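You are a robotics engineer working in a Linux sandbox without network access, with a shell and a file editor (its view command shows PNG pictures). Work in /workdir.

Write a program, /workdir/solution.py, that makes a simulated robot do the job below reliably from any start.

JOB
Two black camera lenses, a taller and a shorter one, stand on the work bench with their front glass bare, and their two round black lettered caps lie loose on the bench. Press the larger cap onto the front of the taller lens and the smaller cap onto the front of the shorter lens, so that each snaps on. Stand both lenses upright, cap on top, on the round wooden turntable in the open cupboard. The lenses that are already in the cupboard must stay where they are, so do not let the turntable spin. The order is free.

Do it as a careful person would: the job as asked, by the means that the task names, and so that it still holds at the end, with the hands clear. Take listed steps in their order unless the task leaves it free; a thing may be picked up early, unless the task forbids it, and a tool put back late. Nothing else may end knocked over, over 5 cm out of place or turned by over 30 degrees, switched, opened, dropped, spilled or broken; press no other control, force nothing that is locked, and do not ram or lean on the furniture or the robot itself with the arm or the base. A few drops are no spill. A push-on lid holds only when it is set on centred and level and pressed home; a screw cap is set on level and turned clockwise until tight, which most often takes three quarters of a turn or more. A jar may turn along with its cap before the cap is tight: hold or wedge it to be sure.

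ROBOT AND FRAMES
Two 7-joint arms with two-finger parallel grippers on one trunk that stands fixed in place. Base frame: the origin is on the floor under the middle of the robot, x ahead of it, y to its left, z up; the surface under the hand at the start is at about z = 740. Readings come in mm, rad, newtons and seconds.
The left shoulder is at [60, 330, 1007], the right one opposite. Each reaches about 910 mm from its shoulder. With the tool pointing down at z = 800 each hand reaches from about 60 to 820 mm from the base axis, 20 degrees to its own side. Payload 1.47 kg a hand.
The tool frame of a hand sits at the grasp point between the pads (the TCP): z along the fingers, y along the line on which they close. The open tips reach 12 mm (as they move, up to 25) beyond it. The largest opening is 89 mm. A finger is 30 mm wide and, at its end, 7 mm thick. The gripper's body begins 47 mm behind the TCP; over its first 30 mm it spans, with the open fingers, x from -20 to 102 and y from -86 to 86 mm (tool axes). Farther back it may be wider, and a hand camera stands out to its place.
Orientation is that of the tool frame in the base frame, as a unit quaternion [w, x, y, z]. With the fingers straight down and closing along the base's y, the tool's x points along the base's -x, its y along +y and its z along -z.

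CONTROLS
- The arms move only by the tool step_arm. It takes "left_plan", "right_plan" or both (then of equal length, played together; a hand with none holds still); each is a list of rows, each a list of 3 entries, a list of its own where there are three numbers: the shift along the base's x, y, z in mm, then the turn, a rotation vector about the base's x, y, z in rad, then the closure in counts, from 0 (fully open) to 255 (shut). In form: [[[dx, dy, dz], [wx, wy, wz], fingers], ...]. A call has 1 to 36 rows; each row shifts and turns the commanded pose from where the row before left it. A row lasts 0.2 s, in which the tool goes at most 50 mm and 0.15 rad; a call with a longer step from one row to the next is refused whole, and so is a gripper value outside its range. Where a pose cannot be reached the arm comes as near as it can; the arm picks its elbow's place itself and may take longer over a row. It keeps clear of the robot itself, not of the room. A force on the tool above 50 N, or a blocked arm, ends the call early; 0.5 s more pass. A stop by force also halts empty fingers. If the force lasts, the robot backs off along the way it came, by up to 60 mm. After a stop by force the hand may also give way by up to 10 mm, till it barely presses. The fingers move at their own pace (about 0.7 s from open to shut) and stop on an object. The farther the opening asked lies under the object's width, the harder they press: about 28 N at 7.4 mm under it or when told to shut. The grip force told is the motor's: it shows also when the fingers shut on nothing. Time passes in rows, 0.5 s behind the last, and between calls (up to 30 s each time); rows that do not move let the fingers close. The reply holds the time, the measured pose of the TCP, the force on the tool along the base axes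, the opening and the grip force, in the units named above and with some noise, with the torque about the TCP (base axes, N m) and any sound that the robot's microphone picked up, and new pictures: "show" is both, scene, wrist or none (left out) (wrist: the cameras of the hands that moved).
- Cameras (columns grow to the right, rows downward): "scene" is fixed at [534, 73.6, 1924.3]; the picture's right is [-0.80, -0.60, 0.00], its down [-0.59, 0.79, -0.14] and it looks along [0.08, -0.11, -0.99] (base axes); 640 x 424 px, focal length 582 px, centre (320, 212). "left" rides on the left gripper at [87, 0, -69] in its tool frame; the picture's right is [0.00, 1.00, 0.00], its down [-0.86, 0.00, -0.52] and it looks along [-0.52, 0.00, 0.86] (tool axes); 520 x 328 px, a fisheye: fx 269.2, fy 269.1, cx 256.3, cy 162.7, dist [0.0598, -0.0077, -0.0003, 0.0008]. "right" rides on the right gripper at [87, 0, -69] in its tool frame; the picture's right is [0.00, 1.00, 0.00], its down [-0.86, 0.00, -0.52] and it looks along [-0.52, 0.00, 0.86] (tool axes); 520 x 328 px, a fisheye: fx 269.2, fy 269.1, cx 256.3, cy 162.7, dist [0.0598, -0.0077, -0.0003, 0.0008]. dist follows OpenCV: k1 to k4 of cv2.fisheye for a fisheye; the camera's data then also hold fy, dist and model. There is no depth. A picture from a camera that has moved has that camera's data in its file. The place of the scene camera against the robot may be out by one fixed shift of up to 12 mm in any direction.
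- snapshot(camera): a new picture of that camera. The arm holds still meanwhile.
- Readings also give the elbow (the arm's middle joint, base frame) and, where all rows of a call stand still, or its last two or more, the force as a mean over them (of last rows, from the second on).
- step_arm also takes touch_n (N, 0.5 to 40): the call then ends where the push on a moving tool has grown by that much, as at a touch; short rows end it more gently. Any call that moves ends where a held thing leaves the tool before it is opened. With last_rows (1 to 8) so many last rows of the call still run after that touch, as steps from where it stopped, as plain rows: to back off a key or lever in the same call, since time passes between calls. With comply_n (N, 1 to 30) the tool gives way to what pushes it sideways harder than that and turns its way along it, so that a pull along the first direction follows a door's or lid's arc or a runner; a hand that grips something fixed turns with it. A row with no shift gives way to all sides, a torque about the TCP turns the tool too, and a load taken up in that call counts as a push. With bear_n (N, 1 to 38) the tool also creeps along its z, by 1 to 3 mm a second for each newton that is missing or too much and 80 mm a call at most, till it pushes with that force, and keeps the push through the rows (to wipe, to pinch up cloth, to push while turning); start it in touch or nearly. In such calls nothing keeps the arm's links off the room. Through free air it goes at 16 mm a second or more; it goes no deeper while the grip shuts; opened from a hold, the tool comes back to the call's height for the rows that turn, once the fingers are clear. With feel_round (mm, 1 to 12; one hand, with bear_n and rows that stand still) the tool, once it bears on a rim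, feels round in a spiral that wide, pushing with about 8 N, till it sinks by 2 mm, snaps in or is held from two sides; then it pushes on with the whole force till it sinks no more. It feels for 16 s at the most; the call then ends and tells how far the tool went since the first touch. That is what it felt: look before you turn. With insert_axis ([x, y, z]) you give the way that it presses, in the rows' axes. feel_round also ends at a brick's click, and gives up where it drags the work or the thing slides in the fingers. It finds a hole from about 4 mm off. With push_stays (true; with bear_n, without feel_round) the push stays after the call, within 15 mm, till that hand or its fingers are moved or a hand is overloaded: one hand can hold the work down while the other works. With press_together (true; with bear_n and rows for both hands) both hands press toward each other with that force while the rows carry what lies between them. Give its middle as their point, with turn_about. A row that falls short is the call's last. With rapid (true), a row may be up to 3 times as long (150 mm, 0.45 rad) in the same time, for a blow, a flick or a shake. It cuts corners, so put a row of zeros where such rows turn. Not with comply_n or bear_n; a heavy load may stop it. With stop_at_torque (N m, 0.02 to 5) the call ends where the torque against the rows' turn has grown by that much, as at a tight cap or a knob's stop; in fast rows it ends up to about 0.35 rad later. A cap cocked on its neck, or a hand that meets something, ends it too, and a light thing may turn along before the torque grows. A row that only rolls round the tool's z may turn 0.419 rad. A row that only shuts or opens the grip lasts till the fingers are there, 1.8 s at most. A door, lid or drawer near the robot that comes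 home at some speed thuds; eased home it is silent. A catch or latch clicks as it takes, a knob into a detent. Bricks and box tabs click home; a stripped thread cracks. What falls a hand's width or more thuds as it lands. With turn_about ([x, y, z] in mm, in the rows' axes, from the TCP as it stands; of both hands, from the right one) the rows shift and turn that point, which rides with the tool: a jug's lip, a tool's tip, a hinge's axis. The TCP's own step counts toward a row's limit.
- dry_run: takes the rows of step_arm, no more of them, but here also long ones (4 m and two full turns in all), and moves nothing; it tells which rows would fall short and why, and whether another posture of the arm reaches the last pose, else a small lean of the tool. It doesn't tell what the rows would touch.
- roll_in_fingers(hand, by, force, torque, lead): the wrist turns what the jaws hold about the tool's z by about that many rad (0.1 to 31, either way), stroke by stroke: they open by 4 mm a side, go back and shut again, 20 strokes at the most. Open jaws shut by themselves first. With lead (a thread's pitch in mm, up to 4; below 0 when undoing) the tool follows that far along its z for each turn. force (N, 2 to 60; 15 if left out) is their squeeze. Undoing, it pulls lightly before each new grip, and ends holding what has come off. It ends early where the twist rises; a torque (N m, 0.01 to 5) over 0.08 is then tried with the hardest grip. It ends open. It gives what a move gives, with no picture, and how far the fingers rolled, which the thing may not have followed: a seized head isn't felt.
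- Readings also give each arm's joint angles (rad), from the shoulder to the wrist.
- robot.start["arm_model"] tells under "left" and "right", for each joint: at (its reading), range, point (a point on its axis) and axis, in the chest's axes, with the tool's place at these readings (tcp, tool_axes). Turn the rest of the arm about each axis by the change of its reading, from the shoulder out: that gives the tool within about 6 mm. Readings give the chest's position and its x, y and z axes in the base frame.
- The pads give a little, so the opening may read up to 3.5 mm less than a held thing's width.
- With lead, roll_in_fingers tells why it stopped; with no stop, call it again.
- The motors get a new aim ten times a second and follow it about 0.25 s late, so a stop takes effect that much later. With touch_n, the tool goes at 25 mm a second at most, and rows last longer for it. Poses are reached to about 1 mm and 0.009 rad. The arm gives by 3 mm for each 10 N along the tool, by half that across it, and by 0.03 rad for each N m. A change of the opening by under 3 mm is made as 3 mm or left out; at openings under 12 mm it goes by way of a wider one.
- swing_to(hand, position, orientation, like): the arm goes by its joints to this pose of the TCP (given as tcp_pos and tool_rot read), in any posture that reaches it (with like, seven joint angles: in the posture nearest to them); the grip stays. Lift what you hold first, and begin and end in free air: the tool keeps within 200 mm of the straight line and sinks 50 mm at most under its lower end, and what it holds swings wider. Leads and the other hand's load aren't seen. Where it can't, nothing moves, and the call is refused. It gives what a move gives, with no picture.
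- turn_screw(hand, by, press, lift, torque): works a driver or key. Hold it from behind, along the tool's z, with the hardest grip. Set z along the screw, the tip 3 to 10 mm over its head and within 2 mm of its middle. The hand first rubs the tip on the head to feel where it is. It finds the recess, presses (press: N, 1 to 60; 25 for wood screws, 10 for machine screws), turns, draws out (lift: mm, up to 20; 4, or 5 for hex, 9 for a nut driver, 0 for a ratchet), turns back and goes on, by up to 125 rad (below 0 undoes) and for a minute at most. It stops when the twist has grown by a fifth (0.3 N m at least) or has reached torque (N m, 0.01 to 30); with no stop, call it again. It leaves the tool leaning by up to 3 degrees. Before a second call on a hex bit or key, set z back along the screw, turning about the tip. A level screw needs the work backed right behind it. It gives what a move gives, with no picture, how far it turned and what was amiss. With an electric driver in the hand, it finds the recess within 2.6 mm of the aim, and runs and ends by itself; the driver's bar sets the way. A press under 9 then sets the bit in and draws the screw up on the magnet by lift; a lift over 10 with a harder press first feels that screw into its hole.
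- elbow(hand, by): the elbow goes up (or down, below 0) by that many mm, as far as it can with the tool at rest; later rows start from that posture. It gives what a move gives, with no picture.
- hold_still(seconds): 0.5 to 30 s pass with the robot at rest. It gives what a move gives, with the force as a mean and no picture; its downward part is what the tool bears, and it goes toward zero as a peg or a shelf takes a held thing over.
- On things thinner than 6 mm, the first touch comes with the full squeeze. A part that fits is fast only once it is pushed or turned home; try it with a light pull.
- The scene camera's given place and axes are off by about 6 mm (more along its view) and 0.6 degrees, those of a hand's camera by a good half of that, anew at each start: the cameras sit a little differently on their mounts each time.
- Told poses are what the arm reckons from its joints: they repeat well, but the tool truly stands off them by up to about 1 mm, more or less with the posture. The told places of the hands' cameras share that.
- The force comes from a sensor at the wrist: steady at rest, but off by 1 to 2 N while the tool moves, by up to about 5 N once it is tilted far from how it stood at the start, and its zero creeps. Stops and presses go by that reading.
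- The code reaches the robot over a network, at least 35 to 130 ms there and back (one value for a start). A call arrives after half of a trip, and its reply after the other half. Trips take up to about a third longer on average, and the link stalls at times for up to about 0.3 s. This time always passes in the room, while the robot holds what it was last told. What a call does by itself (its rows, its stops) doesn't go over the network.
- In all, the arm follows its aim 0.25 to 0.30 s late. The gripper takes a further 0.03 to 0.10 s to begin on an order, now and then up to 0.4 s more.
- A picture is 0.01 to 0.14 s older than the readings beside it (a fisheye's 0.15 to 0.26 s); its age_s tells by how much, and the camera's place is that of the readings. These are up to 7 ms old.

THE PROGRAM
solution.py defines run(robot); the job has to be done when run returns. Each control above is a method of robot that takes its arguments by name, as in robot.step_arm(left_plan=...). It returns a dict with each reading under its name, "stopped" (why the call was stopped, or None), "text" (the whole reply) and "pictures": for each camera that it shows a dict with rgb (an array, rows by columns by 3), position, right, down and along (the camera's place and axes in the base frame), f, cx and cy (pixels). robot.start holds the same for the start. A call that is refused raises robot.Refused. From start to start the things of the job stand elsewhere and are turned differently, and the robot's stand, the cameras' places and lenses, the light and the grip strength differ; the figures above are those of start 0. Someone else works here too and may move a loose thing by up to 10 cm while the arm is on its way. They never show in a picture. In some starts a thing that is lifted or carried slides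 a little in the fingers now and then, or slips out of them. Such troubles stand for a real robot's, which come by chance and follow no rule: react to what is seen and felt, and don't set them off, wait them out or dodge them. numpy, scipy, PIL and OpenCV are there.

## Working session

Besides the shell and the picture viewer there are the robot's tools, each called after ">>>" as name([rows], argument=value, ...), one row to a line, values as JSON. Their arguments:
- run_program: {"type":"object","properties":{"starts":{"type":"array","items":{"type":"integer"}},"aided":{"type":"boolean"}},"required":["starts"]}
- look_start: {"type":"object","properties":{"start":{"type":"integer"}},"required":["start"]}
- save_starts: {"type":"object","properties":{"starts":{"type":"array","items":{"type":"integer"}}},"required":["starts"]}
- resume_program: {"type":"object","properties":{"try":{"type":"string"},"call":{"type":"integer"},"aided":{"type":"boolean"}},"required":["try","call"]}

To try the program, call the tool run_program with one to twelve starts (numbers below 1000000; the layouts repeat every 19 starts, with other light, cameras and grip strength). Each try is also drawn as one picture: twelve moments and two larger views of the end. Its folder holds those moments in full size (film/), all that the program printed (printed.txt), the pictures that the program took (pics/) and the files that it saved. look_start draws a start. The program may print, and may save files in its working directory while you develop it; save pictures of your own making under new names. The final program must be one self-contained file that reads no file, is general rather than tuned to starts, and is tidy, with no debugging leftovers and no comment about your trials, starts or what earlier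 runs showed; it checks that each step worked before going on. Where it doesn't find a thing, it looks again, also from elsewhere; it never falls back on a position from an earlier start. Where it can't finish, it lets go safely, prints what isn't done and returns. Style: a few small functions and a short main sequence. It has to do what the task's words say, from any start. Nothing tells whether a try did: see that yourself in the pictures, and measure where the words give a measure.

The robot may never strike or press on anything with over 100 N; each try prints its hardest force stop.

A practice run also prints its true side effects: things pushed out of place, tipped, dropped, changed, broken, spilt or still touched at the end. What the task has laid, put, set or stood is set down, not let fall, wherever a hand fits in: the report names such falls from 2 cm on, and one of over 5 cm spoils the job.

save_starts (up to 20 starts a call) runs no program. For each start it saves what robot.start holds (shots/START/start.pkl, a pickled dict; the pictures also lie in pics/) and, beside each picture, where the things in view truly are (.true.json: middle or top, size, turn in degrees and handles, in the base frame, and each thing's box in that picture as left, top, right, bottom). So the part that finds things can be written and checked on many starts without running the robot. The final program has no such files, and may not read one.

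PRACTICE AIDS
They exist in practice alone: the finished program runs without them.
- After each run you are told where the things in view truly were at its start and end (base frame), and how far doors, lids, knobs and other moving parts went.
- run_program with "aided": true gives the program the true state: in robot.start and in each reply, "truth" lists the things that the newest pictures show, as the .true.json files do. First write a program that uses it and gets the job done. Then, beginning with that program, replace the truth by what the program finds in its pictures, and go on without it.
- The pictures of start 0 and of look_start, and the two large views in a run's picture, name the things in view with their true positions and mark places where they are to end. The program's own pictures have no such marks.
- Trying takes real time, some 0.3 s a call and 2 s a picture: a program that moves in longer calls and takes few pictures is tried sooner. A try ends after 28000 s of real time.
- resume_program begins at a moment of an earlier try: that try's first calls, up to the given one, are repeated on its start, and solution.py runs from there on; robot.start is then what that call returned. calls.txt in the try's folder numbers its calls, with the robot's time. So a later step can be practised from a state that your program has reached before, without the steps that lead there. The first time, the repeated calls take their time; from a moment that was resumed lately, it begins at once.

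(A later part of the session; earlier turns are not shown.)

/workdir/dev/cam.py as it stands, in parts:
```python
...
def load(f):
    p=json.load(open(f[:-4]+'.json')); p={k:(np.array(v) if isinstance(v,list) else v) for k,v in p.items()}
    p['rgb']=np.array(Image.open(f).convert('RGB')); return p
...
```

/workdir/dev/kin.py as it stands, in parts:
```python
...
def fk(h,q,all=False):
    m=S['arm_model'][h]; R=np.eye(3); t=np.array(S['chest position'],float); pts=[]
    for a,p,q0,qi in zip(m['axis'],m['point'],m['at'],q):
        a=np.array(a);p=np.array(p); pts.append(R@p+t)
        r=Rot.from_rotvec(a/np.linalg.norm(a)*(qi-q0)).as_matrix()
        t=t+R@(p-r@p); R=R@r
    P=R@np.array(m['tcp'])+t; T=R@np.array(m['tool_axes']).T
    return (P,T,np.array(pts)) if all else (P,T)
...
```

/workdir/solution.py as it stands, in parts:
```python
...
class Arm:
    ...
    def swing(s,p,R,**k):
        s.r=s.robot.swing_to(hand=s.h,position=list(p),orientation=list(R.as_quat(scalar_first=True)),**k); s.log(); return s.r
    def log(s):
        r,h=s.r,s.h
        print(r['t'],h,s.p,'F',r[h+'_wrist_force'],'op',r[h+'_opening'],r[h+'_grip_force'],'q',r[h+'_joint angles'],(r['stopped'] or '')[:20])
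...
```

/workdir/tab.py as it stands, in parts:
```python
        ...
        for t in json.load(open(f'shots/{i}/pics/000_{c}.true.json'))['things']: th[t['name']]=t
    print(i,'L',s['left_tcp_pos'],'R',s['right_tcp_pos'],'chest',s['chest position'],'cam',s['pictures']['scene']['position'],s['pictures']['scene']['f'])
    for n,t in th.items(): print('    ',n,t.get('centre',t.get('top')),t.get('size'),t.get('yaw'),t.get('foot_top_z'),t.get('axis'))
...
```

View /workdir/pics/m.png

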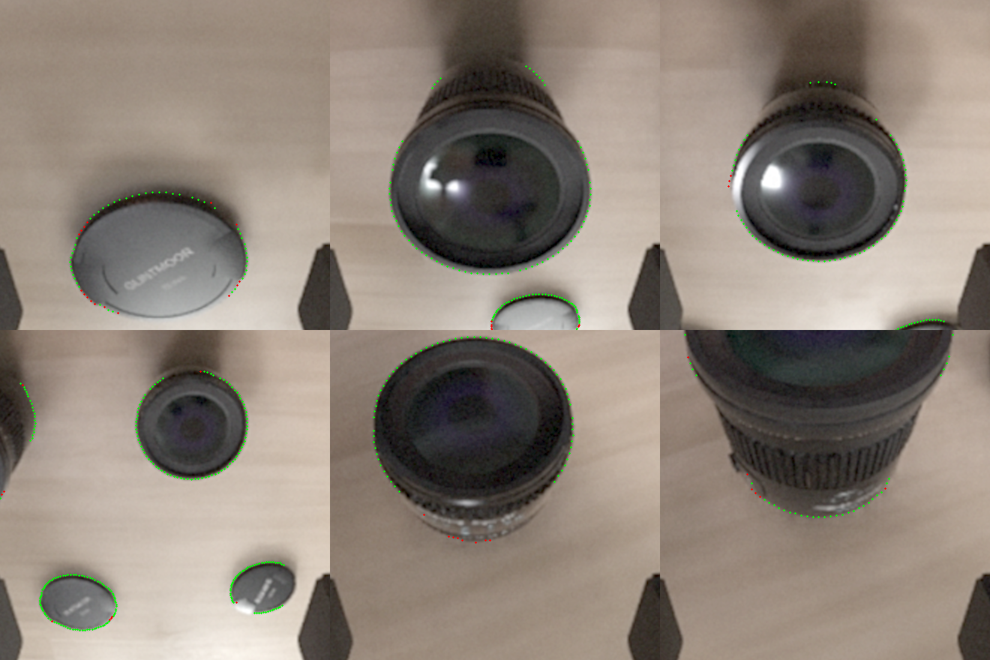

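```bash
cd /workdir
cat > dev/main.py <<'E'
"""Cap two camera lenses and stand them on the turntable in the cupboard.

Lengths are in mm and in the base frame; pitch and roll are in degrees.
"""
from dataclasses import dataclass

import cv2
import numpy as np
from scipy.ndimage import map_coordinates
from scipy.optimize import least_squares
from scipy.spatial.transform import Rotation

BENCH = 740.0
PLATTER = BENCH + 243  # top of the turntable
TRAVEL = BENCH + 165  # here the hand, even with a cap, passes over both lenses
UP = np.array([0.0, 0.0, 1.0])
OPEN = 89.0
TOP_REACH = 690  # from the shoulder, fingers down
SIDE_REACH = 480  # nearer to the shoulder the wrist can't bend enough for a grip from the side
CIRCLE = np.array([[np.cos(a), np.sin(a), 0] for a in np.radians(np.arange(0, 360, 4))])
# The cupboard's front and its open door as (point, normal), from the turntable's middle.
WALLS = [((-225, 0), (-1, 0)), ((-213, -146), (-0.62, 0.79))]
# The open hand as boxes (x, y, z ranges in the tool frame), mirrored in y.
HAND_BOXES = [
    ((-16, 16), (44, 52), (0, 20)),  # fingertip
    ((-16, 16), (44, 58), (-35, 8)),  # finger
    ((-10, 10), (50, 86), (-88, -35)),  # knuckle
    ((-26, 26), (0, 51), (-95, -47)),  # palm
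    ((35, 102), (0, 15), (-125, -62)),  # camera
    ((-57, -30), (0, 20), (-120, -80)),  # plug
    ((-42, 42), (0, 55), (-300, -95)),  # wrist
]


class Trouble(Exception):
    """A step did not work."""


@dataclass(eq=False)
class Thing:
    """Something round and upright."""

    name: str
    rings: list  # its outline as (radius, height over its foot), from the top down
    at: np.ndarray = None  # the middle of its foot, where it was last seen

    @property
    def height(self):
        return self.rings[0][1]

    @property
    def radius(self):
        return max(r for r, _ in self.rings)


@dataclass(eq=False)
class Lens(Thing):
    cap: Thing = None
    waist: tuple = None  # diameter and height of the rubber ring by which it is carried
    pitch: float = None  # of the hand that carries it
    hover: float = None  # how high over the turntable it fits through the opening
    bearing: float = None  # of its place on the turntable, from the front to the left
    capped: bool = False
    shelved: bool = False


def box_points(box):
    axes = [np.linspace(lo, hi, 2 + int((hi - lo) / 9)) for lo, hi in box]
    return np.stack(np.meshgrid(*axes), -1).reshape(-1, 3)


HAND = np.concatenate([box_points(box) * [1, s, 1] for box in HAND_BOXES for s in (1, -1)])


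def span(a, b):
    """Distance on the level."""
    return np.linalg.norm(np.subtract(a, b)[..., :2], axis=-1)


def tip(opening):
    """How far the fingertips reach beyond the TCP."""
    return np.interp(opening, [0, 44, 64, 75, OPEN], [24.5, 23.7, 20.4, 17.4, 12.4])


# ---------------------------------------------------------------- moving


class Arm:
    """One arm. Its tool stays in the upright plane through the shoulder, so the wrist never flips."""

    def __init__(self, robot, hand):
        self.robot, self.hand = robot, hand
        self.side = 1 if hand == "left" else -1
        self.shoulder = np.add(robot.start["chest position"], robot.start["arm_model"][hand]["point"][0])
        self.pitch, self.roll, self.width = 90, 0, OPEN
        self.mount = np.zeros(7)  # the camera's shift and turn on its mount, and its edges' bias
        self.calibrated = self.parked = self.snapped = False
        self.read(robot.start)

    def read(self, reply):
        self.pos = np.array(reply[f"{self.hand}_tcp_pos"])
        self.rot = Rotation.from_quat(np.roll(reply[f"{self.hand}_tool_rot"], -1))
        self.force = np.array(reply[f"{self.hand}_wrist_force"])
        self.opening = reply[f"{self.hand}_opening"]
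        self.holding = reply[f"{self.hand}_grip_force"] > 8 and self.opening > 3
        self.snapped |= any("heard" in line and "snap" in line for line in reply["text"].splitlines())
        return reply["stopped"]

    def outward(self, pos):
        return (pos - self.shoulder) * [1, 1, 0] / span(pos, self.shoulder)

    def attitude(self, pos, pitch, roll):
        x, y, _ = self.outward(pos)
        return Rotation.from_euler("ZYZ", [np.degrees(np.arctan2(y, x)), 90 + pitch, 180 + roll], degrees=True)

    def play(self, steps, **options):
        counts = int(round(255 * (1 - self.width / OPEN)))
        rows = [[[float(v) for v in shift], [float(v) for v in turn], counts] for shift, turn in steps]
        for i in range(0, len(rows), 36):
            stopped = self.read(self.robot.step_arm(**{f"{self.hand}_plan": rows[i:i + 36]}, **options))
            if stopped:
                return stopped
        return None

    def go(self, pos, pitch=None, roll=None, step=35, **options):
        """Goes in a straight line; returns why it was stopped, if it was."""
        start = np.r_[self.pos, self.pitch, self.roll]
        end = np.r_[pos, self.pitch if pitch is None else pitch, self.roll if roll is None else roll]
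        way = end - start
        count = 1 + int(max(np.linalg.norm(way[:3]) / step, span(end, start) / 35 + np.abs(way[3:]).sum() / 7))
        rots = [self.rot] + [self.attitude(p[:3], *p[3:]) for p in np.linspace(start, end, count + 1)[1:]]
        steps = []
        for a, b in zip(rots, rots[1:]):
            turn = (b * a.inv()).as_rotvec()
            parts = 1 + int(np.linalg.norm(turn) / 0.145)
            steps += [(way[:3] / count / parts, turn / parts)] * parts
        self.pitch, self.roll = end[3:]
        return self.play(steps + [(0 * UP, 0 * UP)], **options)

    def move(self, pos, *attitude, **options):
        stopped = self.go(pos, *attitude, **options)
        if stopped or np.linalg.norm(self.pos - pos) > 6:
            raise Trouble(f"the {self.hand} hand did not get to {np.round(pos)}: {stopped or 'out of reach'}")

    def touch_down(self, lowest, force=3):
        """Sinks till it touches; returns whether it did."""
        return bool(self.go(np.r_[self.pos[:2], lowest], step=1.2, touch_n=force))

    def rise(self, height=TRAVEL):
        if self.pos[2] < height - 3:
            self.go(np.r_[self.pos[:2], height], step=20)

    def swing(self, pos, pitch):
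        """Goes through free air into the posture with the elbow up and the wrist unrolled."""
        heading = -self.side * np.arcsin(self.outward(pos)[1])
        self.parked, self.pitch, self.roll = False, pitch, 0
        stopped = self.read(self.robot.swing_to(
            hand=self.hand, position=[float(v) for v in pos],
            orientation=np.roll(self.attitude(pos, pitch, 0).as_quat(), 1).tolist(),
            like=[float(heading), 0, 0, 2.4, 0, float(np.radians(pitch - 45)), 0]))
        if stopped:
            raise Trouble(f"the {self.hand} arm was stopped: {stopped}")

    def park(self):
        if not self.parked:
            self.rise()
            self.swing(self.shoulder + [290, 60 * self.side, 130], 90)
            self.parked = True

    def grip(self, width):
        self.width = min(width, OPEN)
        self.play([(0 * UP, 0 * UP)] * 3)

    def look(self):
        return View(self.robot.snapshot(camera=self.hand)["pictures"][self.hand], self)


# ---------------------------------------------------------------- seeing


class View:
    """A picture from a hand's camera."""

    def __init__(self, picture, arm):
        self.picture, self.arm = picture, arm
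        self.axes = np.array([picture["right"], picture["down"], picture["along"]])
        self.rgb = cv2.GaussianBlur(picture["rgb"].astype(np.float32), (0, 0), 0.7)
        self.shade = self.rgb[..., 0]  # what is sought is darker in this than its background
        self.free = np.zeros(self.shade.shape, np.float32)  # 1 where no finger is in the way
        self.free[3:-3, 3:-3] = 1
        finger = box_points(((-18, 18), (arm.opening / 2 - 2, arm.opening / 2 + 16), (-45, tip(arm.opening) + 2)))
        for s in (1, -1):
            pixels = self.project(arm.pos + arm.rot.apply(finger * [1, s, 1]))
            cv2.fillConvexPoly(self.free, cv2.convexHull(pixels.astype(np.int32)), 0)

    def project(self, points, mount=None):
        p, mount = self.picture, self.arm.mount if mount is None else mount
        q = (points - p["position"]) @ self.axes.T - mount[:3]
        q = q + np.cross(mount[3:6], q)
        off_axis = np.hypot(q[..., 0], q[..., 1]) + 1e-9
        angle = np.arctan2(off_axis, q[..., 2])
        scale = angle * np.polyval([*p["dist"][::-1], 1], angle**2) / off_axis
        return q[..., :2] * scale[..., None] * [p["f"], p["fy"]] + [p["cx"], p["cy"]]


def sample(image, pixels):
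    return map_coordinates(image, [pixels[..., 1], pixels[..., 0]], order=1, mode="nearest")


def level_grid(xs, ys, z):
    return np.stack(np.meshgrid(xs, ys, [z], indexing="ij"), -1)[:, :, 0].astype(float)


def find_discs(views, radius, grid):
    """The likeliest middles of a dark disc on a level 2 mm grid, as (score up to 1, point)."""
    offsets = np.mgrid[-90:91, -90:91] * 2.0
    distance = np.hypot(*offsets) + 1e-9
    ring = np.exp(-0.5 * ((distance - radius) / 1.5) ** 2)
    ring /= ring.sum()
    votes = seen = 0
    for view in views:
        pixels = view.project(grid)
        free = sample(view.free, pixels)
        slope = np.array(np.gradient(cv2.GaussianBlur(np.log(sample(view.shade, pixels) + 15), (0, 0), 0.8)))
        slope *= free / (np.hypot(*slope) + 0.05)
        for part, offset in zip(slope, offsets):
            votes += cv2.filter2D(part, -1, ring * offset / distance, borderType=cv2.BORDER_CONSTANT)
        seen += cv2.filter2D(free, -1, ring, borderType=cv2.BORDER_CONSTANT)
    score, found = votes / np.maximum(seen, 0.6 * len(views)), []
    for _ in range(4):
        best = np.unravel_index(score.argmax(), score.shape)
        found.append((score[best], grid[best]))
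        score[span(grid, grid[best]) < 30] = -1
    return found


def outline_edges(view, points, foot, mount, reach):
    """Pairs the points on a thing's outline with the edges that lie within reach (mm) of them."""
    pixels = view.project(foot + points, mount)
    outer = cv2.convexHull(pixels.astype(np.float32), returnPoints=False)[:, 0]
    outer = outer[sample(view.free, pixels[outer]) > 0.9]
    points, pixels = points[outer], pixels[outer]
    normals = (view.project(foot + points + np.cross(0.01 * UP, points), mount) - pixels)[:, ::-1] * [1, -1]
    spokes = pixels - view.project(foot + points * UP, mount)
    normals *= (np.sign((spokes * normals).sum(1)) / np.linalg.norm(normals, axis=1))[:, None]
    reach = max(2.5, reach * view.picture["f"] / np.linalg.norm(foot - view.picture["position"]))
    trials = pixels[:, None] + np.arange(-reach, reach, 0.2)[:, None] * normals[:, None]
    rise = sample(view.shade, trials + 0.8 * normals[:, None]) - sample(view.shade, trials - 0.8 * normals[:, None])
    best = rise.argmax(1)
    good = (rise.max(1) > 4) & (best > 0) & (best < rise.shape[1] - 1)
    return points[good], trials[good, best[good]], normals[good], len(outer)


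def fit_outline(views, thing, guess, height_slack=0, calibrate=False):
    """Fits a thing's foot, and if asked the camera's mount; also gives the share of the outline that matches."""
    points = np.concatenate([CIRCLE * r + UP * z for r, z in thing.rings])
    prior = np.r_[guess, views[0].arm.mount]
    slack = np.r_[10, 10, height_slack, np.array([3, 3, 3, 0.006, 0.006, 0.006, 0.3]) * calibrate]

    def misses(change):
        foot, mount = np.split(prior + slack * change, [3])
        return np.concatenate([((view.project(foot + p, mount) - edge) * normal).sum(1) + mount[6]
                               for view, (p, edge, normal, _) in zip(views, pairs)])

    change = np.zeros(10)
    for reach in (10, 5, 2, 1):
        pairs = [outline_edges(view, points, *np.split(prior + slack * change, [3]), reach) for view in views]
        change = least_squares(lambda c: np.r_[misses(c), 0.5 * c], change, loss="cauchy", f_scale=0.4 + reach / 8).x
    foot, mount = np.split(prior + slack * change, [3])
    return foot, mount, (np.abs(misses(change)) < 1.2).sum() / max(40, sum(pair[3] for pair in pairs))


def lettering(views, middle):
    """How strongly light print stands out on a dark level face, in the same spots in all views."""
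    patch, marks = middle + level_grid(np.arange(-20, 21), np.arange(-20, 21), 0), []
    for view in views:
        pixels = view.project(patch)
        if sample(view.free, pixels).min() > 0.9:
            face = sample(view.rgb.mean(2), pixels)
            marks.append(cv2.morphologyEx(face, cv2.MORPH_TOPHAT, np.ones((11, 11), np.uint8)))
    return np.percentile(np.sort(marks, axis=0)[(len(marks) - 1) // 2], 95) if marks else 0


# ---------------------------------------------------------------- the job


class Job:
    def __init__(self, robot):
        self.left, self.right = Arm(robot, "left"), Arm(robot, "right")
        self.faults = (Trouble, robot.Refused)
        self.turntable = Thing("turntable", [(159, 0), (163, -4), (164, -9), (161, -16)])
        self.lenses = [
            Lens("taller lens", [(37.7, 99), (38.6, 91), (34.3, 22.5), (25.7, 1.5)],
                 cap=Thing("larger cap", [(37.2, 7.5), (37.2, 3)]), waist=(72, 65), pitch=20, hover=9, bearing=46),
            Lens("shorter lens", [(32.3, 57), (34.4, 49.5), (34.4, 45), (32, 32), (28, 4)],
                 cap=Thing("smaller cap", [(32.2, 7.5), (32.2, 3)]), waist=(69, 43), pitch=24, hover=20, bearing=-5),
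        ]

    def take(self, arm):
        """Clears the bench for one arm."""
        (self.right if arm is self.left else self.left).park()
        if arm.parked or arm.pitch < 45:
            arm.rise()
            arm.swing([440, 170 * arm.side, BENCH + 310], 65)
        return arm

    def on_bench(self):
        return ([lens for lens in self.lenses if not lens.shelved]
                + [lens.cap for lens in self.lenses if not lens.capped])

    def survey(self, arm, *needed):
        """Finds the lenses and caps on the bench; looks from elsewhere while a needed one is missing."""
        self.take(arm).rise()
        for x in (440, 530, 350):
            views = []
            for y in (170, 20, -130):
                arm.move([x, y * arm.side, BENCH + 310], 65, 0)
                views.append(arm.look())
            found = []
            for thing in self.on_bench():
                thing.at = None
                grid = level_grid(np.arange(200, 800, 2), np.arange(-420, 480, 2), BENCH + thing.height - 1)
                for score, top in find_discs(views, thing.radius, grid):
                    if (score > 0.35 and all(span(top, other) > 45 for other in found)
                            and (isinstance(thing, Lens) or lettering(views, top) > 8)):
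                        thing.at = fit_outline(views, thing, np.r_[top[:2], BENCH])[0]
                        found.append(top)
                        break
            missing = [thing.name for thing in needed if thing.at is None]
            if not missing:
                return views
        raise Trouble(f"the {missing[0]} is not to be seen")

    def locate(self, arm, thing):
        """Measures a thing from close by, and makes sure that it is still there."""
        view = arm.look()
        foot, _, match = fit_outline([view], thing, thing.at)
        if match < 0.45:
            raise Trouble(f"the {thing.name} is not where it was")
        thing.at = foot
        return view

    def calibrate(self, arm):
        """Learns how the camera sits on its mount, from one lens seen from afar and from three sides."""
        views = self.survey(arm)
        standing = [lens for lens in self.lenses if lens.at is not None and not lens.shelved]
        if not standing:
            raise Trouble("no lens is to be seen")
        lens = min(standing, key=lambda lens: span(lens.at, arm.shoulder))
        for roll in (-110, 0, 110):
            arm.move(np.r_[lens.at[:2], TRAVEL - 10], 90, roll)
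            views.append(arm.look())
        _, mount, match = fit_outline(views, lens, lens.at, calibrate=True)
        if match < 0.7:
            raise Trouble("the views of the lens do not agree")
        arm.mount, arm.calibrated = mount, True

    def find_turntable(self):
        arm, views = self.take(self.left), []
        arm.rise()
        arm.swing([600, 110, PLATTER + 100], 5)
        for y in (110, -10):
            arm.move([600, y, PLATTER + 100])
            view = arm.look()
            view.shade = 150 * (view.rgb[..., 2] + 10) / (view.rgb[..., 0] + 10)  # low on reddish wood
            views.append(view)
        grid = level_grid(np.arange(700, 1200, 2), np.arange(-400, 400, 2), PLATTER)
        score, middle = find_discs(views, self.turntable.radius, grid - 8 * UP)[0]
        middle, _, match = fit_outline(views, self.turntable, middle + 8 * UP)
        if match < 0.25:
            raise Trouble("the turntable is not to be seen")
        self.turntable.at = middle

    def room(self, points, *ignored):
        """The least distance of the points from the cupboard and from the things on the bench."""
        gaps = [(points[:, :2] - self.turntable.at[:2] - point) @ normal for point, normal in WALLS]
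        gaps += [np.maximum(span(points, thing.at) - thing.radius, points[:, 2] - thing.at[2] - thing.height)
                 for thing in self.on_bench() if thing.at is not None and thing not in ignored]
        return np.min(gaps)

    def best_roll(self, arm, pos, *ignored):
        """The roll that leaves the most room round a hand that points down, and that room."""
        rooms = {roll: self.room(pos + arm.attitude(pos, 90, roll).apply(HAND), *ignored)
                 for roll in range(-160, 161, 5)}
        roll = max(rooms, key=lambda roll: min(rooms[roll], 25) - abs(roll) / 100)
        return roll, rooms[roll]

    def reach_down(self, arm, thing, height):
        """Brings the open fingers down round a thing, till the TCP is that high over its foot."""
        roll, room = self.best_roll(arm, thing.at + height * UP, thing)
        if room < 2:
            raise Trouble(f"the hand has no room at the {thing.name}")
        arm.move(np.r_[thing.at[:2], TRAVEL], 90, roll)
        self.locate(arm, thing)
        arm.move(thing.at + (thing.height + 28) * UP, touch_n=8)
        arm.move(thing.at + height * UP, step=4, touch_n=5)

    def shift(self, arm, lens, suits):
        """Stands a lens on the nearest free place of the bench that suits."""
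        def free(place):
            path = np.linspace(lens.at, place, 12)[:, None] + CIRCLE * lens.radius + 14 * UP
            return (300 < span(place, arm.shoulder) < TOP_REACH and place[0] > 350 and suits(place)
                    and self.room(place + CIRCLE * lens.radius, lens) > 35
                    and self.room(path[1:].reshape(-1, 3), lens) >= min(5, self.room(path[0], lens)))

        steps = np.arange(-240, 241, 20)
        places = lens.at + level_grid(steps, steps, 0).reshape(-1, 3)
        place = next(filter(free, sorted(places, key=lambda place: span(place, lens.at))), None)
        if place is None:
            raise Trouble(f"there is no free place for the {lens.name}")
        self.reach_down(arm, lens, lens.height - 4)
        arm.grip(0)
        self.check_grip(arm, lens, 2 * lens.radius)
        over = arm.pos - lens.at
        arm.move(arm.pos + 14 * UP, step=5)
        arm.move(place + over + 14 * UP, touch_n=6)
        arm.touch_down(BENCH + over[2] - 5)
        arm.grip(OPEN)
        arm.rise()
        lens.at = place

    def check_grip(self, arm, thing, width):
        if not arm.holding or abs(arm.opening - width) > 5:
            raise Trouble(f"the {thing.name} is not in the fingers")

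    def pick_cap(self, arm, cap):
        """Takes a cap by the top of its rim; the bench, once touched, gives the height."""
        width = 2 * cap.radius
        self.reach_down(arm, cap, tip(OPEN) + 4)
        if not arm.touch_down(BENCH + tip(OPEN) - 4):
            raise Trouble("the bench is not felt")
        arm.move(np.r_[cap.at[:2], arm.pos[2] - tip(OPEN) + tip(width) + 3], step=4)
        arm.grip(width - 8)
        self.check_grip(arm, cap, width)
        cap.at = None
        arm.rise()

    def lay_cap(self, arm, lens):
        """Lays the held cap into the lens's front ring, both measured in one picture."""
        cap = lens.cap
        below = tip(2 * cap.radius) + 3
        roll, _ = self.best_roll(arm, lens.at + (lens.height + below) * UP, lens)
        aside = arm.attitude(lens.at, 90, roll).apply([-45, 0, 0])
        arm.move(lens.at + aside + max(lens.height + 90, TRAVEL - BENCH) * UP, 90, roll, step=25)
        self.check_grip(arm, cap, 2 * cap.radius)
        view = self.locate(arm, lens)
        foot, _, match = fit_outline([view], cap, arm.pos - below * UP, height_slack=1)
        offset = arm.rot.inv().apply(foot - arm.pos)[0] if match > 0.5 else 0
        seat = lens.at + (lens.height - 1.3 + below) * UP - arm.attitude(lens.at, 90, roll).apply([offset, 0, 0])
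        for height in (22, 12, 6):
            arm.move(seat + height * UP, step=12, touch_n=5)
        if not arm.touch_down(seat[2] - 4):
            raise Trouble(f"the {lens.name} is not felt under the cap")
        arm.grip(2 * cap.radius + 12)

    def press_cap(self, arm, lens):
        """Pushes on the cap's middle with shut fingers, ever harder, till it snaps."""
        top = lens.at + (lens.height + 7 + tip(0)) * UP
        arm.move(top + 10 * UP, step=8)
        arm.grip(0)
        arm.move(top + 5 * UP, step=4)
        if not arm.touch_down(top[2] - 4):
            raise Trouble(f"the {lens.cap.name} is not felt on the lens")
        spot, pushed = arm.pos, np.zeros(3)
        while not arm.snapped and arm.force[2] < 41 and pushed[2] > -45 and spot[2] - arm.pos[2] < 5:
            # Under load the arm bends away from its shoulder, which would drag the lens along.
            drift = (0.6 * (spot - arm.pos) + 0.1 * (arm.force - 0)) * [1, 1, 0]
            push = drift - 3 * (UP + 0.4 * arm.outward(spot))
            if arm.play([(push, 0 * UP)]):
                pushed[:] = 0
                break
            pushed += push
        arm.play([(-pushed / 3, 0 * UP)] * 3 + [(10 * UP, 0 * UP)])
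        arm.rise()
        arm.grip(OPEN)

    def cap_lens(self, lens):
        cap = lens.cap
        self.survey(self.left, lens, cap)
        arm = self.left if span([lens.at, cap.at], self.left.shoulder).max() < TOP_REACH else self.right
        if not arm.calibrated:
            self.calibrate(arm)
        self.take(arm)
        if self.best_roll(arm, cap.at + tip(OPEN) * UP, cap)[1] < 6:
            nearest = min(self.lenses, key=lambda other: span(other.at, cap.at) - other.height / 2)
            self.shift(arm, nearest, lambda place: span(place, cap.at) > 130)
        self.pick_cap(arm, cap)
        arm.snapped = False
        self.lay_cap(arm, lens)
        self.press_cap(arm, lens)
        if not arm.snapped:
            raise Trouble(f"the {cap.name} did not snap on")
        lens.capped = True
        lens.rings.insert(0, (cap.radius, lens.height + 5.5))

    def side_grip(self, lens, foot):
        """Where the left TCP is while it holds a lens whose foot is there."""
        return foot + lens.waist[1] * UP - 6 * self.left.outward(foot)

    def pick_lens(self, lens):
        arm = self.left

        def suits(foot):
            pos = self.side_grip(lens, foot)
            shadow = (pos + arm.attitude(pos, lens.pitch, 0).apply(HAND)) * [1, 1, 0] + (BENCH + 25) * UP
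            return span(foot, arm.shoulder) > SIDE_REACH and self.room(shadow, lens) > 12

        self.survey(arm, lens)
        if not suits(lens.at):
            self.shift(arm, lens, lambda foot: suits(foot) and suits(foot - 10 * arm.outward(foot)))
        back = -arm.outward(lens.at)
        arm.swing(self.side_grip(lens, lens.at) + 30 * back + 220 * UP, lens.pitch)
        arm.move(self.side_grip(lens, lens.at) + 40 * back + 90 * UP)
        self.locate(arm, lens)
        pos = self.side_grip(lens, lens.at)
        arm.move(pos + 20 * back + 55 * UP, touch_n=6)
        arm.move(pos, touch_n=5)
        arm.grip(0)
        self.check_grip(arm, lens, lens.waist[0])
        arm.move(pos + 20 * UP, step=6)

    def shelve(self, lens):
        arm = self.left
        self.pick_lens(lens)
        angle = np.radians(lens.bearing)
        place = self.turntable.at + 118 * np.array([-np.cos(angle), np.sin(angle), 0])
        pos = self.side_grip(lens, place)
        gate = np.array([self.turntable.at[0] - 300, pos[1], pos[2] + lens.hover])
        arm.move(np.r_[min(arm.pos[0], gate[0]), arm.pos[1], BENCH + 120 + lens.waist[1]], step=20)
        arm.move(gate, step=20)
        self.check_grip(arm, lens, lens.waist[0])
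        arm.look()
        arm.move(pos + [-60, 0, lens.hover], touch_n=5)
        arm.move(pos + lens.hover * UP, touch_n=5)
        if not arm.touch_down(pos[2] - 8, 2.5):
            raise Trouble("the turntable is not felt")
        arm.grip(lens.waist[0] + 11)
        lens.shelved, lens.at = True, place
        arm.move(arm.pos - 35 * arm.outward(pos), step=5)
        arm.move(gate + 0 * UP, step=15)
        arm.look()
        arm.move([600, gate[1], gate[2]])

    def attempt(self, step, *things):
        for _ in range(3):
            try:
                return step(*things)
            except self.faults as fault:
                print(f"{step.__name__}: {fault}")
                for arm in (self.left, self.right):
                    if arm.holding:
                        raise
                    arm.rise()
                    arm.grip(OPEN)
        raise Trouble("gave up")


def run(robot):
    job = Job(robot)
    job.right.park()
    job.left.parked = True
    job.attempt(job.calibrate, job.left)
    job.attempt(job.find_turntable)
    for lens in job.lenses:
        job.attempt(job.cap_lens, lens)
    for lens in job.lenses:
        job.attempt(job.shelve, lens)
    print("done")
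E
cat > dev/debug.py <<'E'


# ======== development logging ========
import pickle as _pk, time as _tm
np.set_printoptions(precision=1, suppress=True, linewidth=200)
_LOG = []
_T = {}
def _log(*a): _LOG.append(' '.join(str(x) for x in a))
class _Spy:
    def __init__(s, r): s._r = r; s.start = r.start; s.Refused = r.Refused; s.n = 0
    def __getattr__(s, name):
        f = getattr(s._r, name)
        def g(**k):
            r = f(**k); s.n += 1
            h = k.get('hand') or ('left' if 'left_plan' in k else 'right')
            if name != 'snapshot':
                _log(f'#{s.n}', r['t'], name[:5], h[0], np.array(r[h+'_tcp_pos']), 'F', r[h+'_wrist_force'], 'M', r[h+'_wrist_torque'], 'op', r[h+'_opening'], r[h+'_grip_force'], 'q', [round(v, 2) for v in r[h+'_joint angles']])
                for l in r['text'].split('\n'):
                    if not l.startswith(('t:', 'left_', 'right_', 'chest', 'left joints', 'right joints')): _log('    >>', 'touch' if 'as was asked' in l else l[:250])
            else:
                _log(f'#{s.n} look', len(_VIEWS))
                for t in r.get('truth', []):
                    if t['name'].endswith(('wide lens', 'angle lens', 'wide lens front cap', 'angle lens front cap')):
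                        v = (t['centre'], t.get('tilt'))
                        if _T.get(t['name']) != v: _log('    T', t['name'], *v)
                        _T[t['name']] = v
            return r
        return g
_VIEWS = []
def _wrap(owner, name, show):
    f = owner[name] if isinstance(owner, dict) else getattr(owner, name)
    def g(*a, **k):
        if show is None: _log('==', name, *[getattr(x, 'name', getattr(x, 'hand', '')) for x in a])
        r = f(*a, **k)
        if show: show(r, *a, **k)
        return r
    g.__name__ = name
    owner.__setitem__(name, g) if isinstance(owner, dict) else setattr(owner, name, g)
def _sv(r, v, pic, arm):
    v.k = len(_VIEWS); _VIEWS.append(dict(pic={k: (cv2.imencode('.png', x)[1] if k == 'rgb' else x) for k, x in pic.items()}, pos=arm.pos, rot=arm.rot.as_quat(), opening=arm.opening, mount=arm.mount, hand=arm.hand, holding=arm.holding))
def _sf(r, views, thing, guess, **k):
    a = views[0].arm
    _log('    fit', thing.name, [v.k for v in views], r[0], 'd', r[0]-guess, 'match %.2f' % r[2], ('MOUNT', r[1][:3], np.degrees(r[1][3:6])*10, round(r[1][6], 2)) if k.get('calibrate') else '', ('inhand', a.rot.inv().apply(r[0]-a.pos)) if k.get('height_slack') else '')
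_wrap(View, '__init__', _sv)
_wrap(globals(), 'fit_outline', _sf)
_wrap(globals(), 'find_discs', lambda r, v, rad, g: _log('    discs', rad, *['%.2f@%d,%d' % (s, p[0], p[1]) for s, p in r]))
_wrap(globals(), 'lettering', lambda r, v, m: _log('    letter %.1f' % r, m, [x.k for x in v]))
_wrap(Job, 'best_roll', lambda r, *a: _log('    roll', r[0], 'room %.0f' % r[1]))
for _n, _f in list(vars(Job).items()):
    if callable(_f) and _n not in ('__init__', 'room', 'best_roll', 'on_bench', 'side_grip', 'take', 'check_grip'): _wrap(Job, _n, None)
_run, _print = run, print
def print(*a): _log('PRINT', *a); _print(*a)
def run(robot):
    try: _run(_Spy(robot))
    except Trouble as e: print('TROUBLE', e)
    finally:
        open('log.txt', 'w').write('\n'.join(_LOG) + '\n'); _pk.dump(_VIEWS, open('views.pkl', 'wb'))
E
echo 'cd /workdir; cat dev/main.py dev/debug.py $1 > solution.py; python3 -c "import solution"' > dev/build.sh; sh dev/build.sh
```

```text
(no output)
```

>>> run_program(starts=[14], aided=true)

```text
start 14: the program ran to its end; ended at 83 s after 50 calls; force stops 2, the hardest at 62 N; side effects: lens tipped; picture: runs/012_start14/film.png
truly, at the start (base frame, mm): ultra-wide lens middle [530.0, -70.0, 771.0], turned -90.0 degrees; wide-angle lens middle [530.0, 70.0, 792.0], turned -90.0 degrees; turntable platter top [991.0, -49.0, 983.0], turned -90.0 degrees; cupboard wing latch middle [540.0, -395.0, 1172.0], turned to 90.0 degrees (shut 0.0, open 90.0); right cupboard door middle [646.0, -305.0, 990.0], turned to 128.0 degrees (shut 0.0, open 128.0)
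truly, at the end (base frame, mm): ultra-wide lens middle [530.0, -80.0, 771.0], turned -84.0 degrees; wide-angle lens middle [533.0, 2.0, 776.0], turned -164.0 degrees; cupboard wing latch middle [540.0, -395.0, 1172.0], turned to 90.0 degrees (shut 0.0, open 90.0); right cupboard door middle [646.0, -305.0, 990.0], turned to 128.0 degrees (shut 0.0, open 128.0); camera battery middle [506.0, -441.0, 750.0], turned -70.0 degrees; small lens hood middle [515.0, -585.0, 757.0], turned -80.0 degrees; camera lens cap middle [612.0, -538.0, 772.0], turned -90.0 degrees; ultra-wide lens focus ring middle [530.0, -80.0, 787.0], turned to 0.0 degrees (shut 0.0, open 120.0); clear uv filter middle [545.0, 395.0, 743.0], turned -80.0 degrees; dust brush middle [500.0, 580.0, 756.0], turned -78.0 degrees
truly, parts that move: cupboard wing latch turns from 0 (shut) to 90 (open) degrees: 90 at the start, 90 to 90 on the way, 90 at the end; right cupboard door turns from 0 (shut) to 128 (open) degrees: 128 at the start, 128 to 128 on the way, 128 at the end; wide-angle lens focus ring turns from 0 (shut) to 120 (open) degrees: 0 at the start, 0 to 0 on the way, 0 at the end; ultra-wide lens focus ring turns from 0 (shut) to 120 (open) degrees: 0 at the start, 0 to 0 on the way, 0 at the end; left cupboard door turns from 0 (shut) to 125 (open) degrees: 0 at the start, 0 to 0 on the way, 0 at the end; ultra-wide lens aperture ring turns from 0 (shut) to 51 (open) degrees: 0 at the start, 0 to 0 on the way, 0 at the end; wide-angle lens focus switch slides from 0 (shut) to 5 (open) mm: 0 at the start, 0 to 0 on the way, 0 at the end; reportage lens focus ring turns from 0 (shut) to 120 (open) degrees: 0 at the start, 0 to 0 on the way, 0 at the end
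cap_lens: the views of the lens do not agree
cap_lens: the right arm was stopped: stopped (right hand): the force on the tool passed its limit at 62 N (the readings are from after the stop); the commanded pose is now the measured one
cap_lens: the right arm was stopped: stopped (right hand): the force on the tool passed its limit at 50 N (the readings are from after the stop); the commanded pose is now the measured one
TROUBLE gave up
```

```bash
cd /workdir; d=$(ls -d runs/* | tail -1); ls $d; grep -v '^#' $d/log.txt | cut -c1-170 | head -70
```

```text
calls.txt
film
film.png
log.txt
pics
printed.txt
solution.py
views.pkl
== attempt   left
== calibrate  left
== survey  left
    T ultra-wide lens [530.0, -70.0, 771.0] 0
    T wide-angle lens [530.0, 70.0, 792.0] 0
    T wide-angle lens front cap [592.0, 30.0, 744.0] 0
    T ultra-wide lens front cap [612.0, -150.0, 744.0] 0
    discs 38.6 0.67@532,72 0.30@232,-302 0.26@230,-242 0.26@522,-30
    fit taller lens [0, 1, 2] [533.2  72.2 740. ] d [1.2 0.2 0. ] match 0.78  
    discs 34.4 0.66@532,-68 0.42@644,376 0.39@600,-142 0.36@532,70
    fit shorter lens [0, 1, 2] [534.  -67.8 740. ] d [2.  0.2 0. ] match 0.72  
    discs 37.2 0.86@668,406 0.69@596,32 0.66@622,-146 0.54@540,-74
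    letter 0.9 [668.  406.  746.5] [0, 1, 2]
    letter 12.7 [596.   32.  746.5] [0, 1, 2]
    fit larger cap [0, 1, 2] [596.1  31.9 740. ] d [ 0.1 -0.1  0. ] match 0.67  
    discs 32.2 0.79@618,-148 0.54@668,408 0.49@598,28 0.47@536,-66
    letter 22.1 [ 618.  -148.   746.5] [0, 1, 2]
    fit smaller cap [0, 1, 2] [ 616.9 -148.4  740. ] d [-1.1 -0.4  0. ] match 0.77  
    fit taller lens [0, 1, 2, 3, 4, 5] [530.1  69.8 740. ] d [-3.1 -2.4  0. ] match 0.75 ('MOUNT', array([-0.7,  2.2, -0.9]), array([-1. , -6.8, -0.3]), np.float64(-0.43)
== attempt  
== find_turntable 
    T ultra-wide lens [530.0, -80.0, 771.0] 0
    T wide-angle lens [533.0, 2.0, 776.0] 87
    T wide-angle lens front cap [594.0, 30.0, 744.0] 0
    discs 164 0.32@974,-48 0.21@1002,-60 0.18@958,-10 0.15@928,-12
    fit turntable [6, 7] [977.7 -49.1 983. ] d [ 3.7 -1.1  0. ] match 0.55  
== attempt   taller lens
== cap_lens  taller lens
== survey  left taller lens larger cap
    discs 38.6 0.36@522,-40 0.30@532,-10 0.29@560,14 0.27@224,-282
    fit taller lens [8, 9, 10] [527.9 -42.  740. ] d [ 5.9 -2.   0. ] match 0.24  
    discs 34.4 0.61@530,-80 0.43@642,372 0.39@600,-146 0.36@538,362
    fit shorter lens [8, 9, 10] [641.9 372.2 740. ] d [-0.1  0.2  0. ] match 0.26  
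    discs 37.2 0.84@662,400 0.66@618,-150 0.63@594,30 0.40@538,-90
    letter 19.2 [ 618.  -150.   746.5] [8, 9, 10]
    fit larger cap [8, 9, 10] [ 618.5 -149.5  740. ] d [0.5 0.5 0. ] match 0.51  
    discs 32.2 0.83@614,-150 0.57@664,402 0.45@598,30 0.41@568,10
    letter 7.9 [598.   30.  746.5] [8, 9, 10]
    letter 3.0 [568.   10.  746.5] [8, 9, 10]
== calibrate  right
== survey  right
    discs 38.6 0.32@532,-2 0.31@528,-34 0.30@536,-86 0.26@222,272
    discs 34.4 0.54@532,-78 0.37@530,26 0.32@582,32 0.30@598,-120
    fit shorter lens [11, 12, 13] [532.1 -78.3 740. ] d [ 0.1 -0.3  0. ] match 0.69  
    discs 37.2 0.64@596,32 0.60@618,-146 0.46@538,-88 0.32@572,4
    letter 16.4 [596.   32.  746.5] [11, 12, 13]
    fit larger cap [11, 12, 13] [597.   32.6 740. ] d [1.  0.6 0. ] match 0.59  
    discs 32.2 0.83@614,-148 0.43@546,-94 0.42@604,32 0.36@570,12
    letter 19.1 [ 614.  -148.   746.5] [11, 12, 13]
    fit smaller cap [11, 12, 13] [ 614.5 -148.4  740. ] d [ 0.5 -0.4  0. ] match 0.84  
    fit shorter lens [11, 12, 13, 14, 15, 16] [530.9 -81.  740. ] d [-1.2 -2.7  0. ] match 0.68 ('MOUNT', array([-0.1, -1.4,  4. ]), array([ 5.7, -4.3,  1. ]), np.float64
PRINT cap_lens: the views of the lens do not agree
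== cap_lens  taller lens
== survey  left taller lens larger cap
    >> stops so far: 1, the hardest at 62 N
    >> stopped (right hand): the force on the tool passed its limit at 62 N (the readings are from after the stop); the commanded pose is now the measured one
PRINT cap_lens: the right arm was stopped: stopped (right hand): the force on the tool passed its limit at 62 N (the readings are from after the stop); the commanded pose
    >> stops so far: 1, the hardest at 62 N
    >> stops so far: 1, the hardest at 62 N
== cap_lens  taller lens
== survey  left taller lens larger cap
    >> stops so far: 2, the hardest at 62 N
    >> stopped (right hand): the force on the tool passed its limit at 50 N (the readings are from after the stop); the commanded pose is now the measured one
PRINT cap_lens: the right arm was stopped: stopped (right hand): the force on the tool passed its limit at 50 N (the readings are from after the stop); the commanded pose
    >> stops so far: 2, the hardest at 62 N
    >> stops so far: 2, the hardest at 62 N
PRINT TROUBLE gave up
```

```bash
cd /workdir; d=$(ls -d runs/* | tail -1); grep -B2 swing $d/log.txt | grep -v look | grep '^#' | sed 's/M \[[^]]*\]//' | cut -c1-150; cat > dev/show.py <<'E'
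import sys,pickle,glob,cv2,numpy as np
sys.path.insert(0,'/workdir/dev')
from PIL import Image
from types import SimpleNamespace as NS
from scipy.spatial.transform import Rotation
import main
np.set_printoptions(precision=2,suppress=True,linewidth=200)
def rundir(n): return glob.glob(f'/workdir/runs/{int(n):03d}_*')[0]
def views(n,ks=None,mount=None):
    out=[]; L=pickle.load(open(rundir(n)+'/views.pkl','rb'))
    for k in (range(len(L)) if ks is None else ks):
        d=L[k]; p=dict(d['pic']); p['rgb']=cv2.imdecode(p['rgb'],1)
        out.append(main.View(p,NS(pos=d['pos'],rot=Rotation.from_quat(d['rot']),opening=d['opening'],mount=d['mount'] if mount is None else mount,holding=d['holding'],hand=d['hand'])))
    return out
def gam(i,g=.6): return (255*(np.clip(i,0,255)/255.)**g).astype('u1')
def sheet(ims,cols,scale=1,names=None):
    ims=[cv2.resize(i if i.ndim==3 else np.dstack([i]*3),None,fx=scale,fy=scale,interpolation=cv2.INTER_AREA if scale<1 else cv2.INTER_CUBIC) for i in ims]
    for i,n in zip(ims,names or []): cv2.putText(i,str(n),(2,10),0,.38,(255,255,0))
    ims+=[ims[0]*0]*(-len(ims)%cols)
    Image.fromarray(np.vstack([np.hstack(ims[i:i+cols]) for i in range(0,len(ims),cols)])).save('/workdir/pics/m.png')
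if __name__=='__main__':
    ims=[];N=[]
    for a in sys.argv[3:]:
        n,ks=a.split(':'); ks=[int(k) for k in ks.split(',')]
        ims+=[gam(v.picture['rgb']) for v in views(n,ks)]; N+=[f'{n}:{k}' for k in ks]
    sheet(ims,int(sys.argv[1]),float(sys.argv[2]),N)
E
python3 dev/show.py 3 .8 12:0,2,3,5,6,7
```

```text
#1 3.6 swing r [ 349.5 -390.9 1137.2] F [0.1, 0.1, 0.0]  op 88.8 0.0 q [-0.18, -0.57, -0.02, 2.07, -0.01, 1.65, 0.01]
#2 7.1 swing l [ 439.6  170.1 1049.7] F [-0.6, -0.3, 0.4]  op 88.8 0.2 q [0.41, -0.56, -0.01, 2.47, -0.0, 0.79, 0.0]
#15 28.5 step_ l [533.1  72.  905. ] F [0.1, -0.1, -0.2]  op 88.8 0.0 q [0.1, 0.32, 0.44, 1.86, -0.16, 1.0, -1.81]
#16 31.9 swing l [ 599.8  110.5 1083.5] F [-2.0, -0.9, 2.1]  op 88.8 0.0 q [-0.77, 1.18, 1.73, 2.4, 0.41, -1.22, -1.41]
#21 39.0 swing l [ 439.8  169.6 1050.5] F [-0.7, -0.5, 0.7]  op 88.8 0.2 q [0.41, -0.56, -0.0, 2.47, -0.01, 0.79, 0.01]
#28 47.6 swing l [ 350.6  389.4 1136.8] F [0.3, 0.0, 0.0]  op 88.8 0.0 q [-0.19, -0.58, -0.01, 2.08, -0.0, 1.64, 0.01]
#29 49.4 swing r [ 440.4 -170.4 1049.7] F [0.4, 0.0, 0.0]  op 88.8 0.1 q [0.39, -0.55, 0.01, 2.46, 0.01, 0.8, -0.01]
#45 76.6 swing r [ 411.8 -342.2 1082.9] F [0.4, 0.0, 0.8]  op 88.8 0.1 q [0.02, -0.3, -0.07, 1.99, 0.02, 1.6, 0.33]
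#48 80.1 swing r [ 394.6 -359.1 1099.7] F [0.1, -0.2, -0.1]  op 88.8 0.1 q [-0.04, -0.39, -0.05, 2.02, 0.01, 1.6, 0.22]
```

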